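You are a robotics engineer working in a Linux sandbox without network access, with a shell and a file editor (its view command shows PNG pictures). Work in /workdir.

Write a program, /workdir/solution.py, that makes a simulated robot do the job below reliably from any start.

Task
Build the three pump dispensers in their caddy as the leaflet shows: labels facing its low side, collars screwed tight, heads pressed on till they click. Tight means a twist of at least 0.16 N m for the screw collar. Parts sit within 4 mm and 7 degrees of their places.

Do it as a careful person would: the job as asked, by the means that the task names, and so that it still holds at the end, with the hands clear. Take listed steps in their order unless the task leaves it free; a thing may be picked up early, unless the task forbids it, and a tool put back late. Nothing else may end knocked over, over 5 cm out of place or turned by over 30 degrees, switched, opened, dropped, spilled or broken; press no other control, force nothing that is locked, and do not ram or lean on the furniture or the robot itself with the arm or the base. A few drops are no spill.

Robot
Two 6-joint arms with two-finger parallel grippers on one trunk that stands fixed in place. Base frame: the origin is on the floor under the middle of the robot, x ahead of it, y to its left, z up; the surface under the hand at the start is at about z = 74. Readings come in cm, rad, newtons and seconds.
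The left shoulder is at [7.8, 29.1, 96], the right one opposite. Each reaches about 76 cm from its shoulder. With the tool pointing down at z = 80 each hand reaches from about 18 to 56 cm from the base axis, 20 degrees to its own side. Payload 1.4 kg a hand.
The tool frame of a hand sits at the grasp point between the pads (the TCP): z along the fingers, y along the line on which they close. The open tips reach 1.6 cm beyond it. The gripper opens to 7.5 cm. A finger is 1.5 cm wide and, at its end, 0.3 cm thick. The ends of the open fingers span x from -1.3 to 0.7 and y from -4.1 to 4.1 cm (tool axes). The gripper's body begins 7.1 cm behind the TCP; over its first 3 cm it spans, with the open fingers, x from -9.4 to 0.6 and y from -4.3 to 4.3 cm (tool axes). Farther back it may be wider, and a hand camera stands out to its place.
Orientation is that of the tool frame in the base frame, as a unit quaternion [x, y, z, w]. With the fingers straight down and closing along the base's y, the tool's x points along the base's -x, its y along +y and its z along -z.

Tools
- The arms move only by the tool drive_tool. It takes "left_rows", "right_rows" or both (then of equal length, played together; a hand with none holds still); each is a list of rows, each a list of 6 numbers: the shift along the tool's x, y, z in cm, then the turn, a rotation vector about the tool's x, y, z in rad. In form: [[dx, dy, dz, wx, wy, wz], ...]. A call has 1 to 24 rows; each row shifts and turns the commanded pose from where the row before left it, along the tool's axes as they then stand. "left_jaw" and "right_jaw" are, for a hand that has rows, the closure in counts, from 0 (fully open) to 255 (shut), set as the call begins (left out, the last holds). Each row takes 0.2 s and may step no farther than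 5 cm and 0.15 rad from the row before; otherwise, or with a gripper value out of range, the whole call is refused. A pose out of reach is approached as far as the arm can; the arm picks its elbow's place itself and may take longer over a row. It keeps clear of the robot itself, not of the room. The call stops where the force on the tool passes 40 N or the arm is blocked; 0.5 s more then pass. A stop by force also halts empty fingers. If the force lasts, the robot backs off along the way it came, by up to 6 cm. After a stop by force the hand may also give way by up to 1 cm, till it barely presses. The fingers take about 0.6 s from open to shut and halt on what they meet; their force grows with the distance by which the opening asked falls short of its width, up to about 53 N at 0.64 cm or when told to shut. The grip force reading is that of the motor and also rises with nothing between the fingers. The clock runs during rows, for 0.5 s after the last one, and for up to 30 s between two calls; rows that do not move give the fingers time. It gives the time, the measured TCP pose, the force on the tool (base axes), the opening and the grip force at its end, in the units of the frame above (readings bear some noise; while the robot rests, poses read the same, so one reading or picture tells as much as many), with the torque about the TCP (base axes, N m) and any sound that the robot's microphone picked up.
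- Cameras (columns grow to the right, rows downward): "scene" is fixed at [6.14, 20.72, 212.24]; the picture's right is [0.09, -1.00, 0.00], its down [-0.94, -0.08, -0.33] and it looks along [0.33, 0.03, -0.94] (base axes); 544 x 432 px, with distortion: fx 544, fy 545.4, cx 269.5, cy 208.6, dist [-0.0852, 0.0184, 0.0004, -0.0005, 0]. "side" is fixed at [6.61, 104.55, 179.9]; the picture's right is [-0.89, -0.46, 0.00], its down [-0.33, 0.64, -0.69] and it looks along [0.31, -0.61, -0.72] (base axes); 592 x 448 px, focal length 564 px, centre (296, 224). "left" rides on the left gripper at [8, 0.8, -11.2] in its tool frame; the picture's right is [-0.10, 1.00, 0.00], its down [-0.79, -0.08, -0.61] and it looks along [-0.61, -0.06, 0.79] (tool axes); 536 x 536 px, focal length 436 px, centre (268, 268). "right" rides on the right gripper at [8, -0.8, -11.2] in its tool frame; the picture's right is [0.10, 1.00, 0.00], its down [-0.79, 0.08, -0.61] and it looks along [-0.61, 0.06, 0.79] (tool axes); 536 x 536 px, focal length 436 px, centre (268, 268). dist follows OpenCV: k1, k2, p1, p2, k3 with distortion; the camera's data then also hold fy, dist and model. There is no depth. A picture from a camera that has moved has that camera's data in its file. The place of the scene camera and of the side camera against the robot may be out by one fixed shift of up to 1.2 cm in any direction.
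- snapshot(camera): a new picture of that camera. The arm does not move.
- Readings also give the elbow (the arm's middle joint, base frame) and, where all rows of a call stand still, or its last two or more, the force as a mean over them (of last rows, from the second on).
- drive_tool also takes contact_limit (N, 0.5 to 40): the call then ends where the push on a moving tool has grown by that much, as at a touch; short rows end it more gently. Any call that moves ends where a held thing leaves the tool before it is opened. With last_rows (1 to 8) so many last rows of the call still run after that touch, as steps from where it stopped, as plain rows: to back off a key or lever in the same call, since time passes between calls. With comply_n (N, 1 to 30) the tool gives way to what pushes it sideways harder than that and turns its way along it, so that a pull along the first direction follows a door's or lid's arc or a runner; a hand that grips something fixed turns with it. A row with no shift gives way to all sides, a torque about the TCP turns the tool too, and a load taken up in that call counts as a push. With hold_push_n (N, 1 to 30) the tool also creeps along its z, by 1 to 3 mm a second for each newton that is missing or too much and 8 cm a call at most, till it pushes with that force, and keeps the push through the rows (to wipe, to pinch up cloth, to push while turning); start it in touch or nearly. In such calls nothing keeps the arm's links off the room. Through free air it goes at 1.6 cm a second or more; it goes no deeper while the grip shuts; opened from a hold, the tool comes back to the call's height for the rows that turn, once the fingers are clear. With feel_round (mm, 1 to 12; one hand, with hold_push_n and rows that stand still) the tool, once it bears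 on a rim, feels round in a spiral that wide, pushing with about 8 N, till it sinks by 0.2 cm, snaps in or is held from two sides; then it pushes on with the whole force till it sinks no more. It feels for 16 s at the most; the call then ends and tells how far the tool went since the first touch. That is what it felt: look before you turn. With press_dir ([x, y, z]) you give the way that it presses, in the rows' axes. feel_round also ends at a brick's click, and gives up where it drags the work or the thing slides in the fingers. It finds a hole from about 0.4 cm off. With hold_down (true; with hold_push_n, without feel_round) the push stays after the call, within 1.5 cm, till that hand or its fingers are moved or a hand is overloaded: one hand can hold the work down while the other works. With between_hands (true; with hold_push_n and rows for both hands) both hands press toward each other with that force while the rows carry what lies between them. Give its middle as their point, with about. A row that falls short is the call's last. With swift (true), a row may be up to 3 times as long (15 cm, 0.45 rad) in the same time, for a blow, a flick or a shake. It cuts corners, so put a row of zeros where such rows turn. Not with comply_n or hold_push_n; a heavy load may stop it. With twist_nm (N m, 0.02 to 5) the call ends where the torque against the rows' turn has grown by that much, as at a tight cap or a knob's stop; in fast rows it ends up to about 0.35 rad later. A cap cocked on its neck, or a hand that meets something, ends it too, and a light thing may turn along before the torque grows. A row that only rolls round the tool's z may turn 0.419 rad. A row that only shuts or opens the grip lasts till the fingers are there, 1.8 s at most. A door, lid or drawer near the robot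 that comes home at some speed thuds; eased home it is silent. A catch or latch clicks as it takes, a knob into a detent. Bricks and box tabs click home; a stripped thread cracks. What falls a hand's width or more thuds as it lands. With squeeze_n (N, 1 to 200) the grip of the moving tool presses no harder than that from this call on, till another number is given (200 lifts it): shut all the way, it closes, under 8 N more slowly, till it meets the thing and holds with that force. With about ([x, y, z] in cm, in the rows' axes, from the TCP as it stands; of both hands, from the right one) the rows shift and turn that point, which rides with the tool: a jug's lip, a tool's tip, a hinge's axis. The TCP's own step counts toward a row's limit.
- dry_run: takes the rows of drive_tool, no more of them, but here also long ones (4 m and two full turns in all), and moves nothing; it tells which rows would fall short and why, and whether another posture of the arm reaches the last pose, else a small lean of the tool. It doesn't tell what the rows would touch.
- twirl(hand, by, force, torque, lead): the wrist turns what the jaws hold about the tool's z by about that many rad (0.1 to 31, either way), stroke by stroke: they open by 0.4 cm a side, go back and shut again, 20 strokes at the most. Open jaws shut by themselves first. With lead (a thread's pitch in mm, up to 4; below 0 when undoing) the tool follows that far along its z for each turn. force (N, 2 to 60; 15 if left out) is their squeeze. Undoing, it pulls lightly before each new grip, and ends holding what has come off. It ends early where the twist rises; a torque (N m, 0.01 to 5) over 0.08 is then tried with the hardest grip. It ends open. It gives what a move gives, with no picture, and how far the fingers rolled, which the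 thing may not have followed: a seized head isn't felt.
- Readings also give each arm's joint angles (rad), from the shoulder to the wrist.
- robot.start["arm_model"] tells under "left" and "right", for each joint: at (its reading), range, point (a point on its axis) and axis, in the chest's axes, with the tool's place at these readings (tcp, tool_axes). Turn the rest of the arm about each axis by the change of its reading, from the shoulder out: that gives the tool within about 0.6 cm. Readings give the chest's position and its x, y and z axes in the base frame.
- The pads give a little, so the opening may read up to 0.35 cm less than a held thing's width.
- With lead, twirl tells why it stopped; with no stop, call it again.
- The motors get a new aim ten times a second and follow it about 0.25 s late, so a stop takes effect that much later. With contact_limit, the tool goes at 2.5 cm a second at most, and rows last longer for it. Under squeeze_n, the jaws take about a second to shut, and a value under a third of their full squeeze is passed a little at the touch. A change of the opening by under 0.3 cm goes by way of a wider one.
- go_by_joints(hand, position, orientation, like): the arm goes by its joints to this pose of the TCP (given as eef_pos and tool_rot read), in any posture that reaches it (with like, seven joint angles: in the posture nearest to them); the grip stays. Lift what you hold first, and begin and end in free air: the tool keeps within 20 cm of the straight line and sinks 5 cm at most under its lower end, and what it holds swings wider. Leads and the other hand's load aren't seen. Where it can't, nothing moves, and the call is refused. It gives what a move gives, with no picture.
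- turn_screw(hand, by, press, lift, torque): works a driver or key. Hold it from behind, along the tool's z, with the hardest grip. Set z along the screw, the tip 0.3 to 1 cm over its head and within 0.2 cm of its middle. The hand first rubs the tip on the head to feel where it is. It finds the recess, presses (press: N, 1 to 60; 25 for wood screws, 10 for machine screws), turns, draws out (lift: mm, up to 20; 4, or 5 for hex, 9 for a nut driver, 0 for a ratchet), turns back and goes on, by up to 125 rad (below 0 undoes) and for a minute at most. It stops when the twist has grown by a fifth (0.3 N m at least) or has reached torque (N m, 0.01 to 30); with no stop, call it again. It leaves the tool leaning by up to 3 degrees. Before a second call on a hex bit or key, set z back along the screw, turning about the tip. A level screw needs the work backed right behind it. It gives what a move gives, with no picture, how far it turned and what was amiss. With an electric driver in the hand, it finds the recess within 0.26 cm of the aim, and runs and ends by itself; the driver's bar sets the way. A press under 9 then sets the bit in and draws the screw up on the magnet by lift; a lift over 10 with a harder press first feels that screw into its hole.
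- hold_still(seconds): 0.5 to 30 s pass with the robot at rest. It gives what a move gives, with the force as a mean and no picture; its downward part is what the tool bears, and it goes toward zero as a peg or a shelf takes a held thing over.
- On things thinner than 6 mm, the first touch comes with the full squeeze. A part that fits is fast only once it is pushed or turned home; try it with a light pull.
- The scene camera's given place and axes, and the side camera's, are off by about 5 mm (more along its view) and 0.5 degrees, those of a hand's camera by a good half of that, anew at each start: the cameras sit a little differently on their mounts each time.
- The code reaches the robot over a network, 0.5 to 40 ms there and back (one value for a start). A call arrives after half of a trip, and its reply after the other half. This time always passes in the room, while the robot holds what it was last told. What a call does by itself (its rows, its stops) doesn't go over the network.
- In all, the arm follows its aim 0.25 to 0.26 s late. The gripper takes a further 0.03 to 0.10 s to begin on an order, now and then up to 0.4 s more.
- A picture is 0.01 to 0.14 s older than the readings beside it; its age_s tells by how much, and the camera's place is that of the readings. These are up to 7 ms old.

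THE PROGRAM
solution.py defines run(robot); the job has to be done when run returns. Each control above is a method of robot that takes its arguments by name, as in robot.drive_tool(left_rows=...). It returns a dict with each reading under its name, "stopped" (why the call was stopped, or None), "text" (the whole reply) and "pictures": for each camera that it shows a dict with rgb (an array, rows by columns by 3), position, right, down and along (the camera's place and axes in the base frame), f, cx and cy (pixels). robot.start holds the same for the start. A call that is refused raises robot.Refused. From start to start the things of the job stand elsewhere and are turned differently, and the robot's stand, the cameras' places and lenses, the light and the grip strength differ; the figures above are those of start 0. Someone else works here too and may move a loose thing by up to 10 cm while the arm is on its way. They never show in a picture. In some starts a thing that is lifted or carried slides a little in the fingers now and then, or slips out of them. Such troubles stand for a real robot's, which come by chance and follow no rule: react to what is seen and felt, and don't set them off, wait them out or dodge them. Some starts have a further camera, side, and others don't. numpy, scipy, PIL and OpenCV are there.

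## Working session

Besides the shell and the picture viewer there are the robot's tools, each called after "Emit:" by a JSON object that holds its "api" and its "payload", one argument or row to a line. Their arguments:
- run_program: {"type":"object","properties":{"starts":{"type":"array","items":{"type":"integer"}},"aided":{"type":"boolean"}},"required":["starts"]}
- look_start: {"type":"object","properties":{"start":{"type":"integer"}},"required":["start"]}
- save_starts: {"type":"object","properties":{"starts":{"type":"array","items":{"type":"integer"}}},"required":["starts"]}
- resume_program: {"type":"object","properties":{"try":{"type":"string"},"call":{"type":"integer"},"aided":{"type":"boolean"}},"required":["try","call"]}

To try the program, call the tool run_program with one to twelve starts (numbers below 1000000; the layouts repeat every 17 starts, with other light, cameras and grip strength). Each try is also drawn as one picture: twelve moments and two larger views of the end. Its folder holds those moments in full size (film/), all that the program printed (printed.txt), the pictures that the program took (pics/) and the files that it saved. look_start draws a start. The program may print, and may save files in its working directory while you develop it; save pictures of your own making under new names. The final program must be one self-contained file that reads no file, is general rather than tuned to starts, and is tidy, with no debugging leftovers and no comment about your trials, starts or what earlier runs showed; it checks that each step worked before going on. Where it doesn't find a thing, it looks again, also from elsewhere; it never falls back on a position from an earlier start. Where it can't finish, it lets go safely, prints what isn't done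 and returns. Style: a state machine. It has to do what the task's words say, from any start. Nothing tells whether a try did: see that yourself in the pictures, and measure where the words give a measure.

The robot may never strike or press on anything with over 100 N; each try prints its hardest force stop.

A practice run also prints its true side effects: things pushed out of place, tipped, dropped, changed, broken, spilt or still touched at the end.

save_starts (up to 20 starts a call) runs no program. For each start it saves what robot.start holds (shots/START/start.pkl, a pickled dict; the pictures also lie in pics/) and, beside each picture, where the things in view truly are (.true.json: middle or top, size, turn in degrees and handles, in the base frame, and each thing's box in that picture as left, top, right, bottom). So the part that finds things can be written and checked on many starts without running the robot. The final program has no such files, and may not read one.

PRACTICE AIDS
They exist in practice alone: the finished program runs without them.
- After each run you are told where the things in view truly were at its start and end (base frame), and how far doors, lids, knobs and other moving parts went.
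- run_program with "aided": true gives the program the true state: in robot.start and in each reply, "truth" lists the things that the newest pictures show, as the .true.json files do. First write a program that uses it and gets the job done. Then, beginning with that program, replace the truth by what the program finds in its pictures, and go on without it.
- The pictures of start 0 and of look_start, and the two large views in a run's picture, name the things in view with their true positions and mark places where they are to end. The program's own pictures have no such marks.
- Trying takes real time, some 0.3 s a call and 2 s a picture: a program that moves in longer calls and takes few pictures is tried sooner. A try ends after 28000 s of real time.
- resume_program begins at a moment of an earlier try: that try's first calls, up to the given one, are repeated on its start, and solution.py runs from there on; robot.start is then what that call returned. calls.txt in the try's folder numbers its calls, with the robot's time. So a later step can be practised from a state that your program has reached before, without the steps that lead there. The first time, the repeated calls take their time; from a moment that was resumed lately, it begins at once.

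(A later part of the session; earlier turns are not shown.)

```bash
cd /workdir; ls; wc -l src/*.py dev/*.py; ls runs | tail -20; cat mk.sh
```

```text
dev
mk.sh
pics
runs
shots
solution.py
src
start0
tmp
   181 src/p1_geometry.py
   126 src/p2_shapes.py
   169 src/p3_vision.py
   223 src/p4_belief.py
   457 src/p5_world.py
   311 src/p6_motion.py
   269 src/p7_plans.py
   506 src/p8_task.py
    34 dev/ex1.py
    34 dev/ex2.py
     9 dev/ex3.py
    30 dev/ex4.py
    55 dev/ex_base.py
   126 dev/hooks.py
    40 dev/kin0.py
    90 dev/vis0.py
    43 dev/x1.py
  2703 total
002_start1
003_start0
004_start11
004_start12
004_start2
005_start19
006_start2
006_start5
007_start2
007_start5
008_start12
008_start13
009_start12
010_start12
011_start12
012_start12
013_start0
013_start13
013_start7
013_start8
#!/bin/bash
# usage: mk.sh [extra files]  -> development build
cd /workdir; cat src/p*.py dev/hooks.py "$@" > solution.py; python -m py_compile solution.py && rm -rf __pycache__
```

```bash
cd /workdir; cat src/p1*.py src/p2*.py
```

```text
"""Builds three pump dispensers in their caddy.

One filter keeps the poses of the parts, the cameras and the errors of both arms, and every
picture refines it by fitting the known outlines of the parts. A state machine fetches the parts
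in the leaflet's order, lines each one up by sight, seats it by feel and checks the result.

Lengths are in cm, angles in rad, forces in N and torques in N m.
"""
import itertools
import math
from typing import NamedTuple

import cv2
import numpy as np
from scipy.spatial import ConvexHull
from scipy.spatial.transform import Rotation

# ---------------------------------------------------------------------------------- geometry

TABLE = 74.0
EYE = np.eye(3)
UP = EYE[2]
norm = np.linalg.norm


class Setback(Exception):
    """A step did not work as planned."""


def ramp(x, zero, one):
    return np.clip((x - zero) / (one - zero), 0, 1)


def wrap(angle, period=2 * math.pi):
    return (angle + period / 2) % period - period / 2


def cross_matrix(v):
    return np.array([[0, -v[2], v[1]], [v[2], 0, -v[0]], [-v[1], v[0], 0]])


def rotation(vector):
    return cv2.Rodrigues(np.array(vector, float))[0]


def rotvec(R):
    return Rotation.from_matrix(R).as_rotvec()


def turn(axis, angle):
    """Rotation about the x, y or z axis (0, 1, 2), for one angle or an array of them."""
    c, s = np.cos(angle), np.sin(angle)
    i, j = (axis + 1) % 3, (axis + 2) % 3
    R = np.zeros(np.shape(angle) + (3, 3))
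    R[..., axis, axis] = 1
    R[..., i, i], R[..., i, j], R[..., j, i], R[..., j, j] = c, -s, s, c
    return R


def pose(R=EYE, p=(0, 0, 0)):
    """Homogeneous matrix, or an array of them."""
    T = np.zeros(max(R.shape[:-2], np.shape(p)[:-1], key=len) + (4, 4))
    T[..., :3, :3], T[..., :3, 3], T[..., 3, 3] = R, p, 1
    return T


def shift(p):
    return pose(EYE, p)


def standing(p, yaw=0.):
    return pose(turn(2, yaw), p)


def inverse(T):
    R = np.swapaxes(T[..., :3, :3], -1, -2)
    return pose(R, -(R @ T[..., :3, 3:])[..., 0])


def apply(T, points):
    return np.asarray(points) @ T[:3, :3].T + T[:3, 3]


def yaw_of(T):
    return math.atan2(T[1, 0] - T[0, 1], T[0, 0] + T[1, 1])


def lean_of(T):
    return math.acos(min(1., T[2, 2]))


def blend(A, B, share):
    """The pose that lies a share of the straight way from A to B."""
    R = A[:3, :3] @ rotation(share * rotvec(A[:3, :3].T @ B[:3, :3]))
    return pose(R, A[:3, 3] + share * (B[:3, 3] - A[:3, 3]))


def gap(A, B):
    """Distance and angle between two poses."""
    cosine = (np.sum(A[:3, :3] * B[:3, :3]) - 1) / 2
    return norm(A[:3, 3] - B[:3, 3]), math.acos(max(-1., min(1., cosine)))


def tool_axes(heading, tilt, roll=0.):
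    """Fingers that lean by tilt from straight down toward heading, rolled about themselves."""
    return turn(2, heading) @ turn(1, math.pi - tilt) @ turn(2, roll)


def grid(*axes):
    return [a.ravel() for a in np.meshgrid(*axes, indexing='ij')]


# -------------------------------------------------------------------------------- kinematics

SIDES = {'left': -1, 'right': 1}
SHOULDER, UPPER_ARM, FOREARM, ELBOW_OFFSET, WRIST = 2., 26.4, 24.5, 6., 7.4
HAND = np.array([4.4, 0, 16.65])
LOWEST = np.array([-2.583, -1.535, .035, -1.535, .035, -2.059])
HIGHEST = np.array([3.019, 2.059, 3.054, 1.535, 3.106, 2.059])
STIFFNESS = np.array([80., 80, 80, 10, 10, 10])
FRICTION = np.array([6, 17, 16, 15, 12, 10]) * 1e-3


def base_of(sign):
    return np.array([6., -30 * sign, 96])


def links(sign, q):
    """Axes and origins of the six links, and the TCP, for joint angles of shape (..., 6)."""
    q = np.moveaxis(q, -1, 0)
    R = [turn(2, sign * q[0])]
    R += [R[0] @ turn(1, pitch) for pitch in np.cumsum(q[1:4], axis=0)]
    R.append(R[3] @ turn(0, sign * (q[4] - math.pi / 2)))
    R.append(R[4] @ turn(2, sign * q[5]))
    steps = ((SHOULDER, 0, 0), (0, 0, UPPER_ARM), (-ELBOW_OFFSET, 0, FOREARM), (0, 0, WRIST),
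             (0, 0, 0), HAND)
    p = [base_of(sign) + 0 * R[0][..., 0]]
    for axes, step in zip(R, steps):
        p.append(p[-1] + axes @ np.array(step, float))
    return R, p


def forward(sign, q):
    R, p = links(sign, q)
    return pose(R[5], p[6])


def backward(sign, T):
    """Joint angles for tool poses of shape (..., 4, 4); NaN where the arm is too short."""
    x, y, z = np.moveaxis(T[..., :3, 3] - T[..., :3, :3] @ HAND - base_of(sign), -1, 0)
    heading = np.arctan2(y, x)
    R = turn(2, -heading) @ T[..., :3, :3]
    pitch = np.arctan2(R[..., 0, 2], R[..., 2, 2]) % (2 * math.pi)
    R = turn(1, -pitch) @ R
    swing = np.arctan2(-R[..., 1, 2], R[..., 2, 2])
    R = turn(0, -swing) @ R
    out, up = np.hypot(x, y) - SHOULDER - WRIST * np.sin(pitch), z - WRIST * np.cos(pitch)
    lower = math.hypot(FOREARM, ELBOW_OFFSET)
    cosine = (out ** 2 + up ** 2 - UPPER_ARM ** 2 - lower ** 2) / (2 * UPPER_ARM * lower)
    bend = np.arccos(np.where(abs(cosine) <= 1, cosine, np.nan))
    lift = np.arctan2(out, up) - np.arctan2(lower * np.sin(bend), UPPER_ARM + lower * cosine)
    elbow = bend + math.atan2(ELBOW_OFFSET, FOREARM)
    return np.stack([sign * heading, lift, elbow, pitch - lift - elbow, sign * swing + math.pi / 2,
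                     sign * np.arctan2(R[..., 1, 0], R[..., 0, 0])], -1)


def joint_axes(sign, R):
    return np.array([sign * UP, R[1][:, 1], R[2][:, 1], R[3][:, 1], sign * R[4][:, 0],
                     sign * R[5][:, 2]])


def weight_torques(sign, q):
    """Torque of the arm's own weight about each joint."""
    R, p = links(sign, q)
    middles = np.array([p[0], (p[1] + p[2]) / 2, (p[2] + p[3]) / 2, (p[3] + p[4]) / 2,
                        p[4] + 2 * R[5][:, 2], p[4] + R[5] @ [.5, 0, 7.5]])
    weights = np.array([0, 1.3, 1., .45, .4, .6]) * .0981
    levers = np.array([weights[j:] @ (middles[j:] - p[j]) for j in range(6)])
    return np.sum(np.cross(UP, levers) * joint_axes(sign, R), 1)


# ------------------------------------------------------------------------------------ shapes

def ring(z, half, corner=None):
    """A circle, or a square with round corners, at height z."""
    a = (np.arange(40) + .5) * math.pi / 20
    corner = half if corner is None else corner
    around = np.c_[np.cos(a), np.sin(a)]
    return np.c_[(half - corner) * np.sign(around) + corner * around, np.full(40, float(z))]


def loft(*rings):
    return np.vstack([ring(*r) for r in rings])


def box(x0, x1, y0, y1, z0, z1):
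    return np.array(list(itertools.product((x0, x1), (y0, y1), (z0, z1))), float)


def prism(half, profile):
    """A profile in y and z, drawn out along x."""
    return np.array([(x, y, z) for x in (-half, half) for y, z in profile], float)


class Piece:
    """A convex solid."""

    def __init__(self, points):
        self.points = points
        self.planes = np.unique(np.round(ConvexHull(points).equations, 5), axis=0)
        self.middle = (points.min(0) + points.max(0)) / 2
        self.half = np.ptp(points, axis=0) / 2
        self.radius = norm(points - self.middle, axis=1).max()
        spare = norm(self.half[:2]) - norm((points - self.middle)[:, :2], axis=1).max()
        self.corner = min(spare / (math.sqrt(2) - 1), *self.half[:2])

    def hit(self, origin, rays, grow=0.):
        """Multiple of each ray at which it enters the solid, or infinity."""
        entry = np.full(len(rays), np.inf)
        to = self.middle - origin
        miss = to @ to - (rays @ to) ** 2 / np.einsum('ij,ij->i', rays, rays)
        near = np.flatnonzero(miss < (self.radius + grow) ** 2)
        if len(near):
            rate = rays[near] @ self.planes[:, :3].T + 1e-12
            cut = (grow - self.planes[:, :3] @ origin - self.planes[:, 3]) / rate
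            first = np.where(rate < 0, cut, -np.inf).max(1)
            last = np.where(rate > 0, cut, np.inf).min(1)
            entry[near] = np.where((first < last) & (last > 0), first, np.inf)
        return entry

    def distance(self, points):
        """Distance of points from the solid's bounding box, with its upright edges rounded."""
        d = abs(points - self.middle) - self.half
        x, y, z = d[:, 0] + self.corner, d[:, 1] + self.corner, d[:, 2]
        side = np.hypot(np.maximum(x, 0), np.maximum(y, 0)) + np.minimum(np.maximum(x, y), 0)
        side -= self.corner
        return np.hypot(np.maximum(side, 0), np.maximum(z, 0)) + np.minimum(np.maximum(side, z), 0)


class Shape:
    """Convex pieces of one colour. The outline repeats after a turn by period (0: it is round).

    falls holds the ways in which it may lie on the table: (turn about its axis, lean) in degrees.
    """

    def __init__(self, colour, solids, period=0., falls=(), blocks=None):
        self.colour, self.period = colour, period
        self.pieces = [Piece(s) for s in solids]
        self.blocks = self.pieces if blocks is None else [Piece(b) for b in blocks]
        self.points = np.vstack(solids)
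        self.middle = (self.points.min(0) + self.points.max(0)) / 2
        self.radius = norm(self.points - self.middle, axis=1).max()
        self.area = sum(ConvexHull(solid).area for solid in solids) / 4
        self.bottom, self.height = self.points[:, 2].min(), self.points[:, 2].max()
        self.falls = [turn(1, math.radians(lean)) @ turn(2, math.radians(spin))
                      for spin, lean in falls]

    def resting(self, spot, yaw=0., fall=EYE):
        """Its pose on the table with its middle over a spot."""
        R = turn(2, yaw) @ fall
        return pose(R, (*(spot[:2] - (R @ self.middle)[:2]), TABLE - (self.points @ R[2]).min()))


def finger_shape(side):
    sections = ((1.44, .55, 1.46, -.22, .01, .26), (1.34, .56, 1.42, -.56, .01, .3),
                (-1.28, .57, .02, -1.85, .01, .755), (-5.62, .6, -4.22, -5.64, .27, 2.54),
                (-7., .6, -7., -9., .27, 2.8))
    rings = [np.array([(x0, inner, z0), (x0, outer, z0), (x1, inner, z1), (x1, inner + .25, z1)])
             * (1, side, 1) for z0, x0, z1, x1, inner, outer in sections]
    return Shape('dark', [np.vstack(rings[:3]), np.vstack(rings[2:4]), np.vstack(rings[3:])])


COLOURS = ('green', 'brown', 'blue')
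POCKETS = (-8., 0., 8.)
RACK_HOLES = (-6., 0., 6.)
CADDY_FLOOR, BOTTLE_TOP, RACK_TOP, PUMP_TIP = 1.2, 12.2, 12., -11.15
BOTTLE = [loft((0, 2.32, 1.), (.2, 2.51, 1.14), (9.2, 2.51, 1.14), (9.55, 2.36, 1.1), (10.4, 1.1)),
          loft((10.3, 1.21), (12.1, 1.21), (12.15, 1.17))]
SHAPES = {
    **{colour: Shape(colour, BOTTLE, math.pi / 2, [(0, 90)]) for colour in COLOURS},
    'seal': Shape('orange', [loft((0, .9), (.8, .9)), loft((.8, 1.21), (1.2, 1.21), (1.25, 1.15))],
                  falls=[(0, 69), (0, 180)]),
    'pump': Shape('white', [loft((PUMP_TIP, .26), (-3.8, .26)),
                            loft((-3.9, .26), (-3, .6), (0, .6)), loft((0, 1.19), (.18, 1.19)),
                            loft((.1, .745), (1.87, .745), (1.97, .65)),
                            loft((1.9, .335), (3.9, .335), (3.95, .29))], falls=[(0, 85)]),
    'collar': Shape('dark', [loft((0, 1.59), (2.07, 1.59), (2.2, 1.46))], falls=[(0, 90)]),
    'head': Shape('dark', [loft((0, 1.08), (.95, 1.08)),
                           loft((.9, 1.08), (1.73, 1.245), (2., 1.245), (2.1, 1.17)),
                           box(-.35, .35, -3.7, -1, 1.4, 1.92),
                           prism(.35, ((-3.6, 1.4), (-3.7, 1.92), (-4.34, 1.4), (-4.1, 1.3)))],
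                  2 * math.pi, [(0, 180), (11, 84), (169, 84)]),
    'caddy': Shape('wood', [box(-11.7, 11.7, -3.53, 2.9, 0, 3.92),
                            prism(11.7, ((2.7, 0), (3.53, 0), (3.53, 6.15), (2.95, 6.15),
                                         (2.7, 5.85)))], 2 * math.pi),
    'rack': Shape('rack', [box(-10, 10, -1.98, 1.98, 10.75, 11.97),
                           box(-10, -8.8, -1.98, 1.98, 0, 10.85), box(8.8, 10, -1.98, 1.98, 0, 10.85),
                           box(-10, 10, -3.42, 3.42, 0, .38)], math.pi),
    'leaflet': Shape('paper', [prism(21.2, ((0, 0), (15.3, 26), (15.6, 26), (.4, 0)))], 2 * math.pi,
                     blocks=[box(-22, 22, 2.5 * k - .5, 20, 0, 4.33 * (k + 1)) for k in range(6)]),
}
FINGERS = {side: finger_shape(side) for side in (1, -1)}
PALM = Shape('dark', [box(-9.4, .6, -4.8, 4.8, -10, -6.7), loft((-21, 3), (-9, 3)) - (4.4, 0, 0)])
LENS = Shape('dark', [box(6.9, 11.2, -2.5, 2.5, -14, -10), box(-2, 8, -1.3, 1.3, -14, -10.5)])
TRUNK = Shape('dark', [box(-7.5, 16.7, -42.5, 42.5, 81, 89.5), loft((89, 4.5), (160, 4.5))])
```

```bash
cd /workdir; cat src/p3*.py src/p4*.py
```

```text
# ------------------------------------------------------------------------------------ vision

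class View:
    """A camera's lens at a pose whose axes are the picture's right, down and along."""

    def __init__(self, picture, T):
        self.R, self.p = T[:3, :3], T[:3, 3]
        self.focal = np.array([picture['f'], picture.get('fy', picture['f'])])
        self.centre = np.array([picture['cx'], picture['cy']]) - .5
        self.distortion = picture.get('dist')
        self.size = np.array(picture['rgb'].shape[1::-1])

    def distort(self, xy):
        if self.distortion is None:
            return xy
        k1, k2, p1, p2, k3 = self.distortion
        x, y = xy[..., 0], xy[..., 1]
        r = np.minimum(x * x + y * y, 1.)
        gain = 1 + r * (k1 + r * (k2 + r * k3))
        return np.stack([x * gain + 2 * p1 * x * y + p2 * (r + 2 * x * x),
                         y * gain + p1 * (r + 2 * y * y) + 2 * p2 * x * y], -1)

    def project(self, points):
        q = (points - self.p) @ self.R
        return self.distort(q[..., :2] / np.maximum(q[..., 2:], .05)) * self.focal + self.centre

    def depth(self, points):
        return (points - self.p) @ self.R[:, 2]

    def scale(self, point):
        """Pixels for each cm at that point."""
        return self.focal[0] / max(self.depth(point), 2.)

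    def inside(self, pixels, border=4):
        return np.all((pixels > border) & (pixels < self.size - 1 - border), -1)

    def on_level(self, pixels, z):
        """Where the rays of these pixels meet the level z; far off if they don't."""
        seen = (np.asarray(pixels, float) - self.centre) / self.focal
        xy = seen
        for _ in range(4):
            xy = xy + seen - self.distort(xy)
        rays = xy @ self.R[:, :2].T + self.R[:, 2]
        reach = (z - self.p[2]) / (rays[..., 2:] + 1e-9)
        return self.p + rays * np.where(reach > 0, reach, 1e3)

    def slopes(self, points, normals):
        """How fast the pixels of points move along their normals with a twist of the points."""
        moved = self.project(points + .01 * EYE[:, None]) - self.project(points)
        pull = np.einsum('kij,ij->ik', moved, normals) / .01
        return np.c_[pull, np.cross(points, pull)]


def outline(shape, T, view, spacing=2.5):
    """Points on a shape's outline, in its own frame, and their outward normals in the picture."""
    points, normals = [np.zeros((0, 3))], [np.zeros((0, 2))]
    eye = apply(inverse(T), view.p)
    for piece in shape.pieces:
        corners = apply(T, piece.points)
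        if view.depth(corners).min() < .5:
            continue
        pixels = view.project(corners)
        start = cv2.convexHull(pixels.astype(np.float32), returnPoints=False).ravel()
        end = np.roll(start, -1)
        edges = pixels[end] - pixels[start]
        lengths = norm(edges, axis=1) + 1e-9
        way = np.r_[0, np.cumsum(lengths)]
        count = int(np.clip(way[-1] / spacing, 8, 240))
        at = (np.arange(count) + .5) * way[-1] / count
        k = np.searchsorted(way, at) - 1
        share = ((at - way[k]) / lengths[k])[:, None]
        found = piece.points[start[k]] * (1 - share) + piece.points[end[k]] * share
        free = np.ones(count, bool)
        for other in shape.pieces:
            if other is not piece:
                free &= np.isinf(other.hit(eye, found - eye, .02))
        points.append(found[free])
        normals.append((edges[k, ::-1] * (1, -1) / lengths[k, None])[free])
    return np.vstack(points), np.vstack(normals)


def sample(image, pixels):
    pixels = np.asarray(pixels, np.float32)
    flat = pixels.reshape(-1, pixels.shape[-2], 2)
    values = cv2.remap(image, flat, None, cv2.INTER_LINEAR, borderMode=cv2.BORDER_REPLICATE)
    return values.reshape(pixels.shape[:-1] + image.shape[2:])


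def commonest_colour(pixels):
    """The colour that most of the brighter pixels share."""
    logs = np.log(pixels + 1.)
    logs = logs[logs.mean(1) > np.percentile(logs.mean(1), 80) - .6]
    hues = np.diff(logs, axis=1)
    trials = hues[::max(1, len(hues) // 80)]
    close = norm(trials[:, None] - hues, axis=2) < .03
    return np.exp(np.median(logs[close[close.sum(1).argmax()]], axis=0)) - 1


class Photo:
    """A picture, balanced so that the table is grey, and its maps of the parts' colours."""

    def __init__(self, rgb, table_colour):
        self.image = rgb.astype(np.float32) / np.float32(table_colour)
        r, g, b = cv2.split(cv2.GaussianBlur(self.image, (0, 0), .6))
        total = r + g + b + .1
        self.light, self.red, self.yellow = (r + g + b) / 3, (r - g) / total, (g - b) / total
        self.maps = {}

    def map(self, colour):
        if colour not in self.maps:
            self.maps[colour] = self.likeness(colour).astype(np.float32)
        return self.maps[colour]

    def likeness(self, colour):
        light, red, yellow = self.light, self.red, self.yellow
        if colour == 'orange':
            return ramp(red, .07, .17) * ramp(red - 1.15 * yellow, -.01, .03)
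        if colour == 'brown':
            return ramp(red, .03, .09) * ramp(red - 1.15 * yellow, -.03, .01) * ramp(light, .8, .55)
        if colour == 'wood':
            return (ramp(yellow, .02, .055) * ramp(yellow - 1.05 * red, -.01, .01)
                    * ramp(red, 0, .02))
        if colour == 'rack':
            return ramp(red, .04, .09) * ramp(red - .7 * yellow, -.01, .015)
        if colour == 'green':
            return ramp(red, -.04, -.1) * ramp(yellow, -.05, 0)
        if colour == 'blue':
            return ramp(yellow, -.06, -.13) * ramp(red, -.01, -.05)
        if colour == 'dark':
            return ramp(light, .75, .4) * ramp(np.hypot(red, yellow + .015), .11, .06)
        if colour == 'table':
            return ramp(light, .4, .6) * ramp(np.hypot(red, yellow), .04, .02) * (1 - self.map('paper'))
        if colour == 'paper':
            return ramp(light, .6, .8) * ramp(red + yellow, -.01, -.025)
        return (ramp(light, .4, .6) * ramp(red + yellow, 0, -.03)
                * ramp(np.hypot(red, yellow + .02), .09, .05))

    def edges(self, colour, pixels, normals, reach):
        """Offset along each normal to where the colour ends, and how clear that edge is."""
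        steps = np.arange(-int(2 * reach) - 8, int(2 * reach) + 9) / 2
        lines = pixels[:, None] + steps[:, None] * normals[:, None]
        aside = normals[:, None, ::-1] * (-.6, .6)
        colours = (sample(self.image, lines + aside) + sample(self.image, lines - aside)) / 2
        sums = np.cumsum(sample(self.map(colour), lines), 1)
        at = np.arange(8, len(steps) - 8)
        drop = (sums[:, at - 2] - sums[:, at - 7] - sums[:, at + 6] + sums[:, at + 1]) / 5
        contrast = norm(colours[:, at + 1] - colours[:, at - 1], axis=2)
        best = (np.maximum(drop, 0) * contrast * (1 - .4 * (steps[at] / (reach + 1)) ** 2)).argmax(1)
        row = np.arange(len(pixels))
        near = at[best, None] + np.arange(-3, 4)
        change = colours[row, near[:, -1]] - colours[row, near[:, 0]]
        slope = colours[row[:, None], near + 1] - colours[row[:, None], near - 1]
        mass = np.maximum(np.einsum('ijk,ik->ij', slope, change), 0) ** 2 + 1e-15
        clear = ramp(drop[row, best], .15, .45) * ramp(contrast[row, best], .02, .08)
        return (mass * steps[near]).sum(1) / mass.sum(1), clear

    def search(self, colour, pixels, normals, window, blocked):
        """Shifts of an outline within a window, and how well it borders the colour at each."""
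        step = max(1., window / 14)
        shifts = np.c_[tuple(grid(*[np.arange(-int(window / step), int(window / step) + 1)] * 2))]
        every = 1 + len(pixels) // 100
        lines = pixels[::every] + step * shifts[:, None]
        reach = normals[::every] * (.5 + step)
        inner, outer = (sample(self.map(colour), lines + k * reach) for k in (-1, 1))
        usable = 1 - sample(blocked, lines)
        score = ((inner - outer) * usable).sum(1) / np.maximum(usable.sum(1), .7 * usable.shape[1])
        return step * shifts, score


# ------------------------------------------------------------------------------------ belief

AMBIGUITIES = {'caddy': math.pi, **{colour: math.pi / 2 for colour in COLOURS}}


def spread(level, height, lean, yaw):
    return np.array([level, level, height, lean, lean, yaw])


class Belief:
    """Mean and covariance of all that is uncertain."""

    def __init__(self):
        self.x, self.P = np.zeros(0), np.zeros((0, 0))

    def allot(self, deviations, means=0.):
        cells = slice(len(self.x), len(self.x) + len(deviations))
        self.x, self.P = np.pad(self.x, (0, len(deviations))), np.pad(self.P, (0, len(deviations)))
        self.fade(cells, 0., deviations)
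        self.x[cells] = means
        return cells

    def fade(self, cells, kept, deviations):
        """Keeps a share of what is known of these cells and adds new doubt."""
        self.x[cells] *= kept
        self.P[cells] *= kept
        self.P[:, cells] *= kept
        self.P[cells, cells] += np.diag(np.square(deviations))


class Evidence:
    """Errors measured along rows of twists, each group with the Jacobian of its twist."""

    def __init__(self, groups):
        self.J = np.vstack([J for J, _, _, _ in groups])
        self.M = np.zeros((len(self.J),) * 2)
        self.b = np.zeros(len(self.J))
        for k, (_, rows, errors, weights) in enumerate(groups):
            at = slice(6 * k, 6 * k + 6)
            self.M[at, at], self.b[at] = (rows.T * weights) @ rows, rows.T @ (weights * errors)

    def fuse(self, mean, P, around):
        """Kalman update of mean and P by evidence that was gathered at the state around."""
        PJ = P @ self.J.T
        gain = np.linalg.solve(np.eye(len(self.b)) + self.J @ PJ @ self.M, PJ.T).T
        P = P - gain @ self.M @ PJ.T
        return mean + gain @ (self.b + self.M @ self.J @ (around - mean)), (P + P.T) / 2


def twist_rows(axes, origin):
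    """Twists about the base's origin of shifts along, and turns about, axes at an origin."""
    rows = np.zeros((6, 6))
    rows[:3, :3], rows[:3, 3:], rows[3:, 3:] = axes, cross_matrix(origin) @ axes, axes
    return rows


class Node:
    """A frame with an uncertain pose on a parent frame, or on the base."""

    def __init__(self, belief, parent=None, T=np.eye(4), deviations=np.zeros(6)):
        self.belief, self.cells = belief, belief.allot(deviations)
        self.parent, self.anchor = parent, T

    def put(self, parent, T, deviations):
        self.parent, self.anchor = parent, T
        self.belief.fade(self.cells, 0., deviations)

    def loosen(self, deviations):
        self.belief.fade(self.cells, 1., deviations)

    def local(self, x=None):
        error = (self.belief.x if x is None else x)[self.cells]
        return pose(rotation(error[3:]) @ self.anchor[:3, :3], self.anchor[:3, 3] + error[:3])

    def frame(self, x):
        """Pose in the base frame, and the Jacobian of its twist."""
        above, J = self.parent.frame(x) if self.parent else (np.eye(4), np.zeros((6, len(x))))
        T, J = above @ self.local(x), J.copy()
        J[:, self.cells] = twist_rows(above[:3, :3], T[:3, 3])
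        return T, J

    def at(self, x):
        return self.parent.at(x) @ self.local(x) if self.parent else self.local(x)

    @property
    def T(self):
        return self.at(self.belief.x)

    @property
    def p(self):
        return self.T[:3, 3]

    def root(self):
        return self.parent.root() if self.parent else self


class Thing(Node):
    """Something that can be seen, hide other things and be in the way.

    votes counts the evidence that a bottle's labels and the caddy's low side face as thought.
    """

    def __init__(self, belief, kind, shape=None):
        super().__init__(belief)
        self.kind, self.shape = kind, shape or SHAPES[kind]
        self.located = self.doubted = self.fitted = False
        self.votes, self.viewpoints = 0., []

    @property
    def middle(self):
        return apply(self.T, self.shape.middle)

    @property
    def ambiguous(self):
        return self.kind in AMBIGUITIES and self.votes < 1

    def put(self, parent, T, deviations):
        super().put(parent, T, deviations)
        self.located, self.doubted = True, False

    def attach(self, parent, deviations):
        """Changes the parent and leaves the thing where it is."""
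        self.put(parent, inverse(parent.T) @ self.T if parent else self.T, deviations)


class Tool:
    """The true pose of a hand: its joints' readings and a learnt model of their errors."""

    MIDDLE = np.array([.5, .3, 1.5, 1.1, 1.57, 0])
    DRIFT = np.array([1.5, 1.5, 1.5, 2., 2., 2.5]) * 1e-3
    # Means and deviations in mrad: offset, gain, bow, sag, backlash and wind-up of each joint.
    MEANS = np.array([[0] * 6, [0] * 6, [0] * 6, [0, .8, 1.1, 8, 20, 0], [0, 0, 0, 1.8, .6, 0],
                      [-2.5, -.7, -.2, -1, -1.8, -1.8]])
    DEVIATIONS = np.array([[12, 12, 12, 40, 40, 50], [7] * 6, [7] * 6, [0, 2, 3, 8, 8, 8],
                           [0, 0, 1, 1.5, 1.5, 1.5], [1] * 6])

    def __init__(self, belief, side):
        self.belief, self.side, self.sign = belief, side, SIDES[side]
        self.cells = belief.allot(self.DEVIATIONS.ravel() * 1e-3, self.MEANS.ravel() * 1e-3)
        self.drift = belief.allot(self.DRIFT)
        self.base = Node(belief, None, pose(turn(1, -.012), base_of(self.sign)),
                         np.array([.7, .5, .5, .008, .01, .008]))
        self.fingers = {side: Thing(belief, 'finger', FINGERS[side]) for side in FINGERS}
        self.palm, self.lens = Thing(belief, 'palm', PALM), Thing(belief, 'lens', LENS)
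        for body in (self.palm, self.lens):
            body.put(self, np.eye(4), np.zeros(6))
        self.q = self.opening = self.terms = self.cache = self.balls = None

    def update(self, q, lag, opening):
        if self.q is not None:
            kept = math.exp(-norm(q - self.q) / .8)
            self.belief.fade(self.drift, kept, self.DRIFT * math.sqrt(1 - kept ** 2))
        self.q, self.opening, self.cache = q, opening, None
        strain = lag - np.clip(lag, -1.3 * FRICTION, 1.3 * FRICTION)
        load = weight_torques(self.sign, q) - STIFFNESS * strain
        self.terms = np.array([np.ones(6), np.sin(q - self.MIDDLE), 1 - np.cos(q - self.MIDDLE),
                               load, np.tanh(load / [1, .1, .1, .05, .03, .01]),
                               np.tanh(lag / .006)])
        self.balls = self.arm_balls(q)
        for side, finger in self.fingers.items():
            finger.put(self, shift((0, side * opening / 2, 0)), np.array([0, .008, 0, 0, 0, 0]))

    def errors(self, x):
        """The joints' errors at this posture, and what carries the ideal arm onto the true one."""
        offsets = (x[self.cells].reshape(6, 6) * self.terms).sum(0) + x[self.drift]
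        return offsets, self.base.local(x) @ shift(-base_of(self.sign))

    def frame(self, x):
        key = x[self.cells.start:self.base.cells.stop].tobytes()
        if self.cache is None or self.cache[0] != key:
            offsets, carry = self.errors(x)
            R, p = links(self.sign, self.q + offsets)
            axes = joint_axes(self.sign, R) @ carry[:3, :3].T
            twists = np.c_[np.cross(apply(carry, p[:6]), axes), axes].T
            J = self.base.frame(x)[1]
            J[:, self.drift] = twists
            J[:, self.cells] = np.hstack([twists * term for term in self.terms])
            self.cache = key, carry @ pose(R[5], p[6]), J
        return self.cache[1:]

    def at(self, x):
        return self.frame(x)[0]

    @property
    def T(self):
        return self.at(self.belief.x)

    def root(self):
        return self

    def twists(self, point):
        """Shift of a point on the hand, and its turn, for each joint: 6 by 6."""
        J = self.frame(self.belief.x)[1][:, self.drift]
        return np.vstack([J[:3] - cross_matrix(point) @ J[3:], J[3:]])

    def doubt(self):
        """How far the TCP may be from where it is thought to be."""
        T, J = self.frame(self.belief.x)
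        J = J[:3] - cross_matrix(T[:3, 3]) @ J[3:]
        return math.sqrt(np.trace(J @ self.belief.P @ J.T) / 3)

    def pose_at(self, q):
        offsets, carry = self.errors(self.belief.x)
        return carry @ forward(self.sign, q + offsets)

    def joints_for(self, T):
        offsets, carry = self.errors(self.belief.x)
        return backward(self.sign, inverse(carry) @ T) - offsets

    def arm_balls(self, q):
        """Centres (..., n, 3) and radii of balls that cover the arm up to the wrist."""
        offsets, carry = self.errors(self.belief.x)
        R, p = links(self.sign, q + offsets)
        knee = p[2] + R[2] @ np.array([-ELBOW_OFFSET, 0, 0])
        balls = [(p[1] + share * (p[2] - p[1]), 4.2) for share in (0, .25, .5, .75)]
        balls += [(p[2], 5.), (knee + 1.5 * R[2][..., 2], 4.8)]
        balls += [(knee + share * (p[3] - knee), 3.4) for share in (.3, .5, .7, .85)]
        balls += [(p[3], 4.), (p[4] - 6 * R[3][..., 0], 4.2), (p[4] - 4 * R[3][..., 0]
                                                               - 4 * R[3][..., 2], 3.)]
        centres = np.stack([centre for centre, _ in balls], -2)
        return apply(carry, centres), np.array([radius for _, radius in balls])
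```

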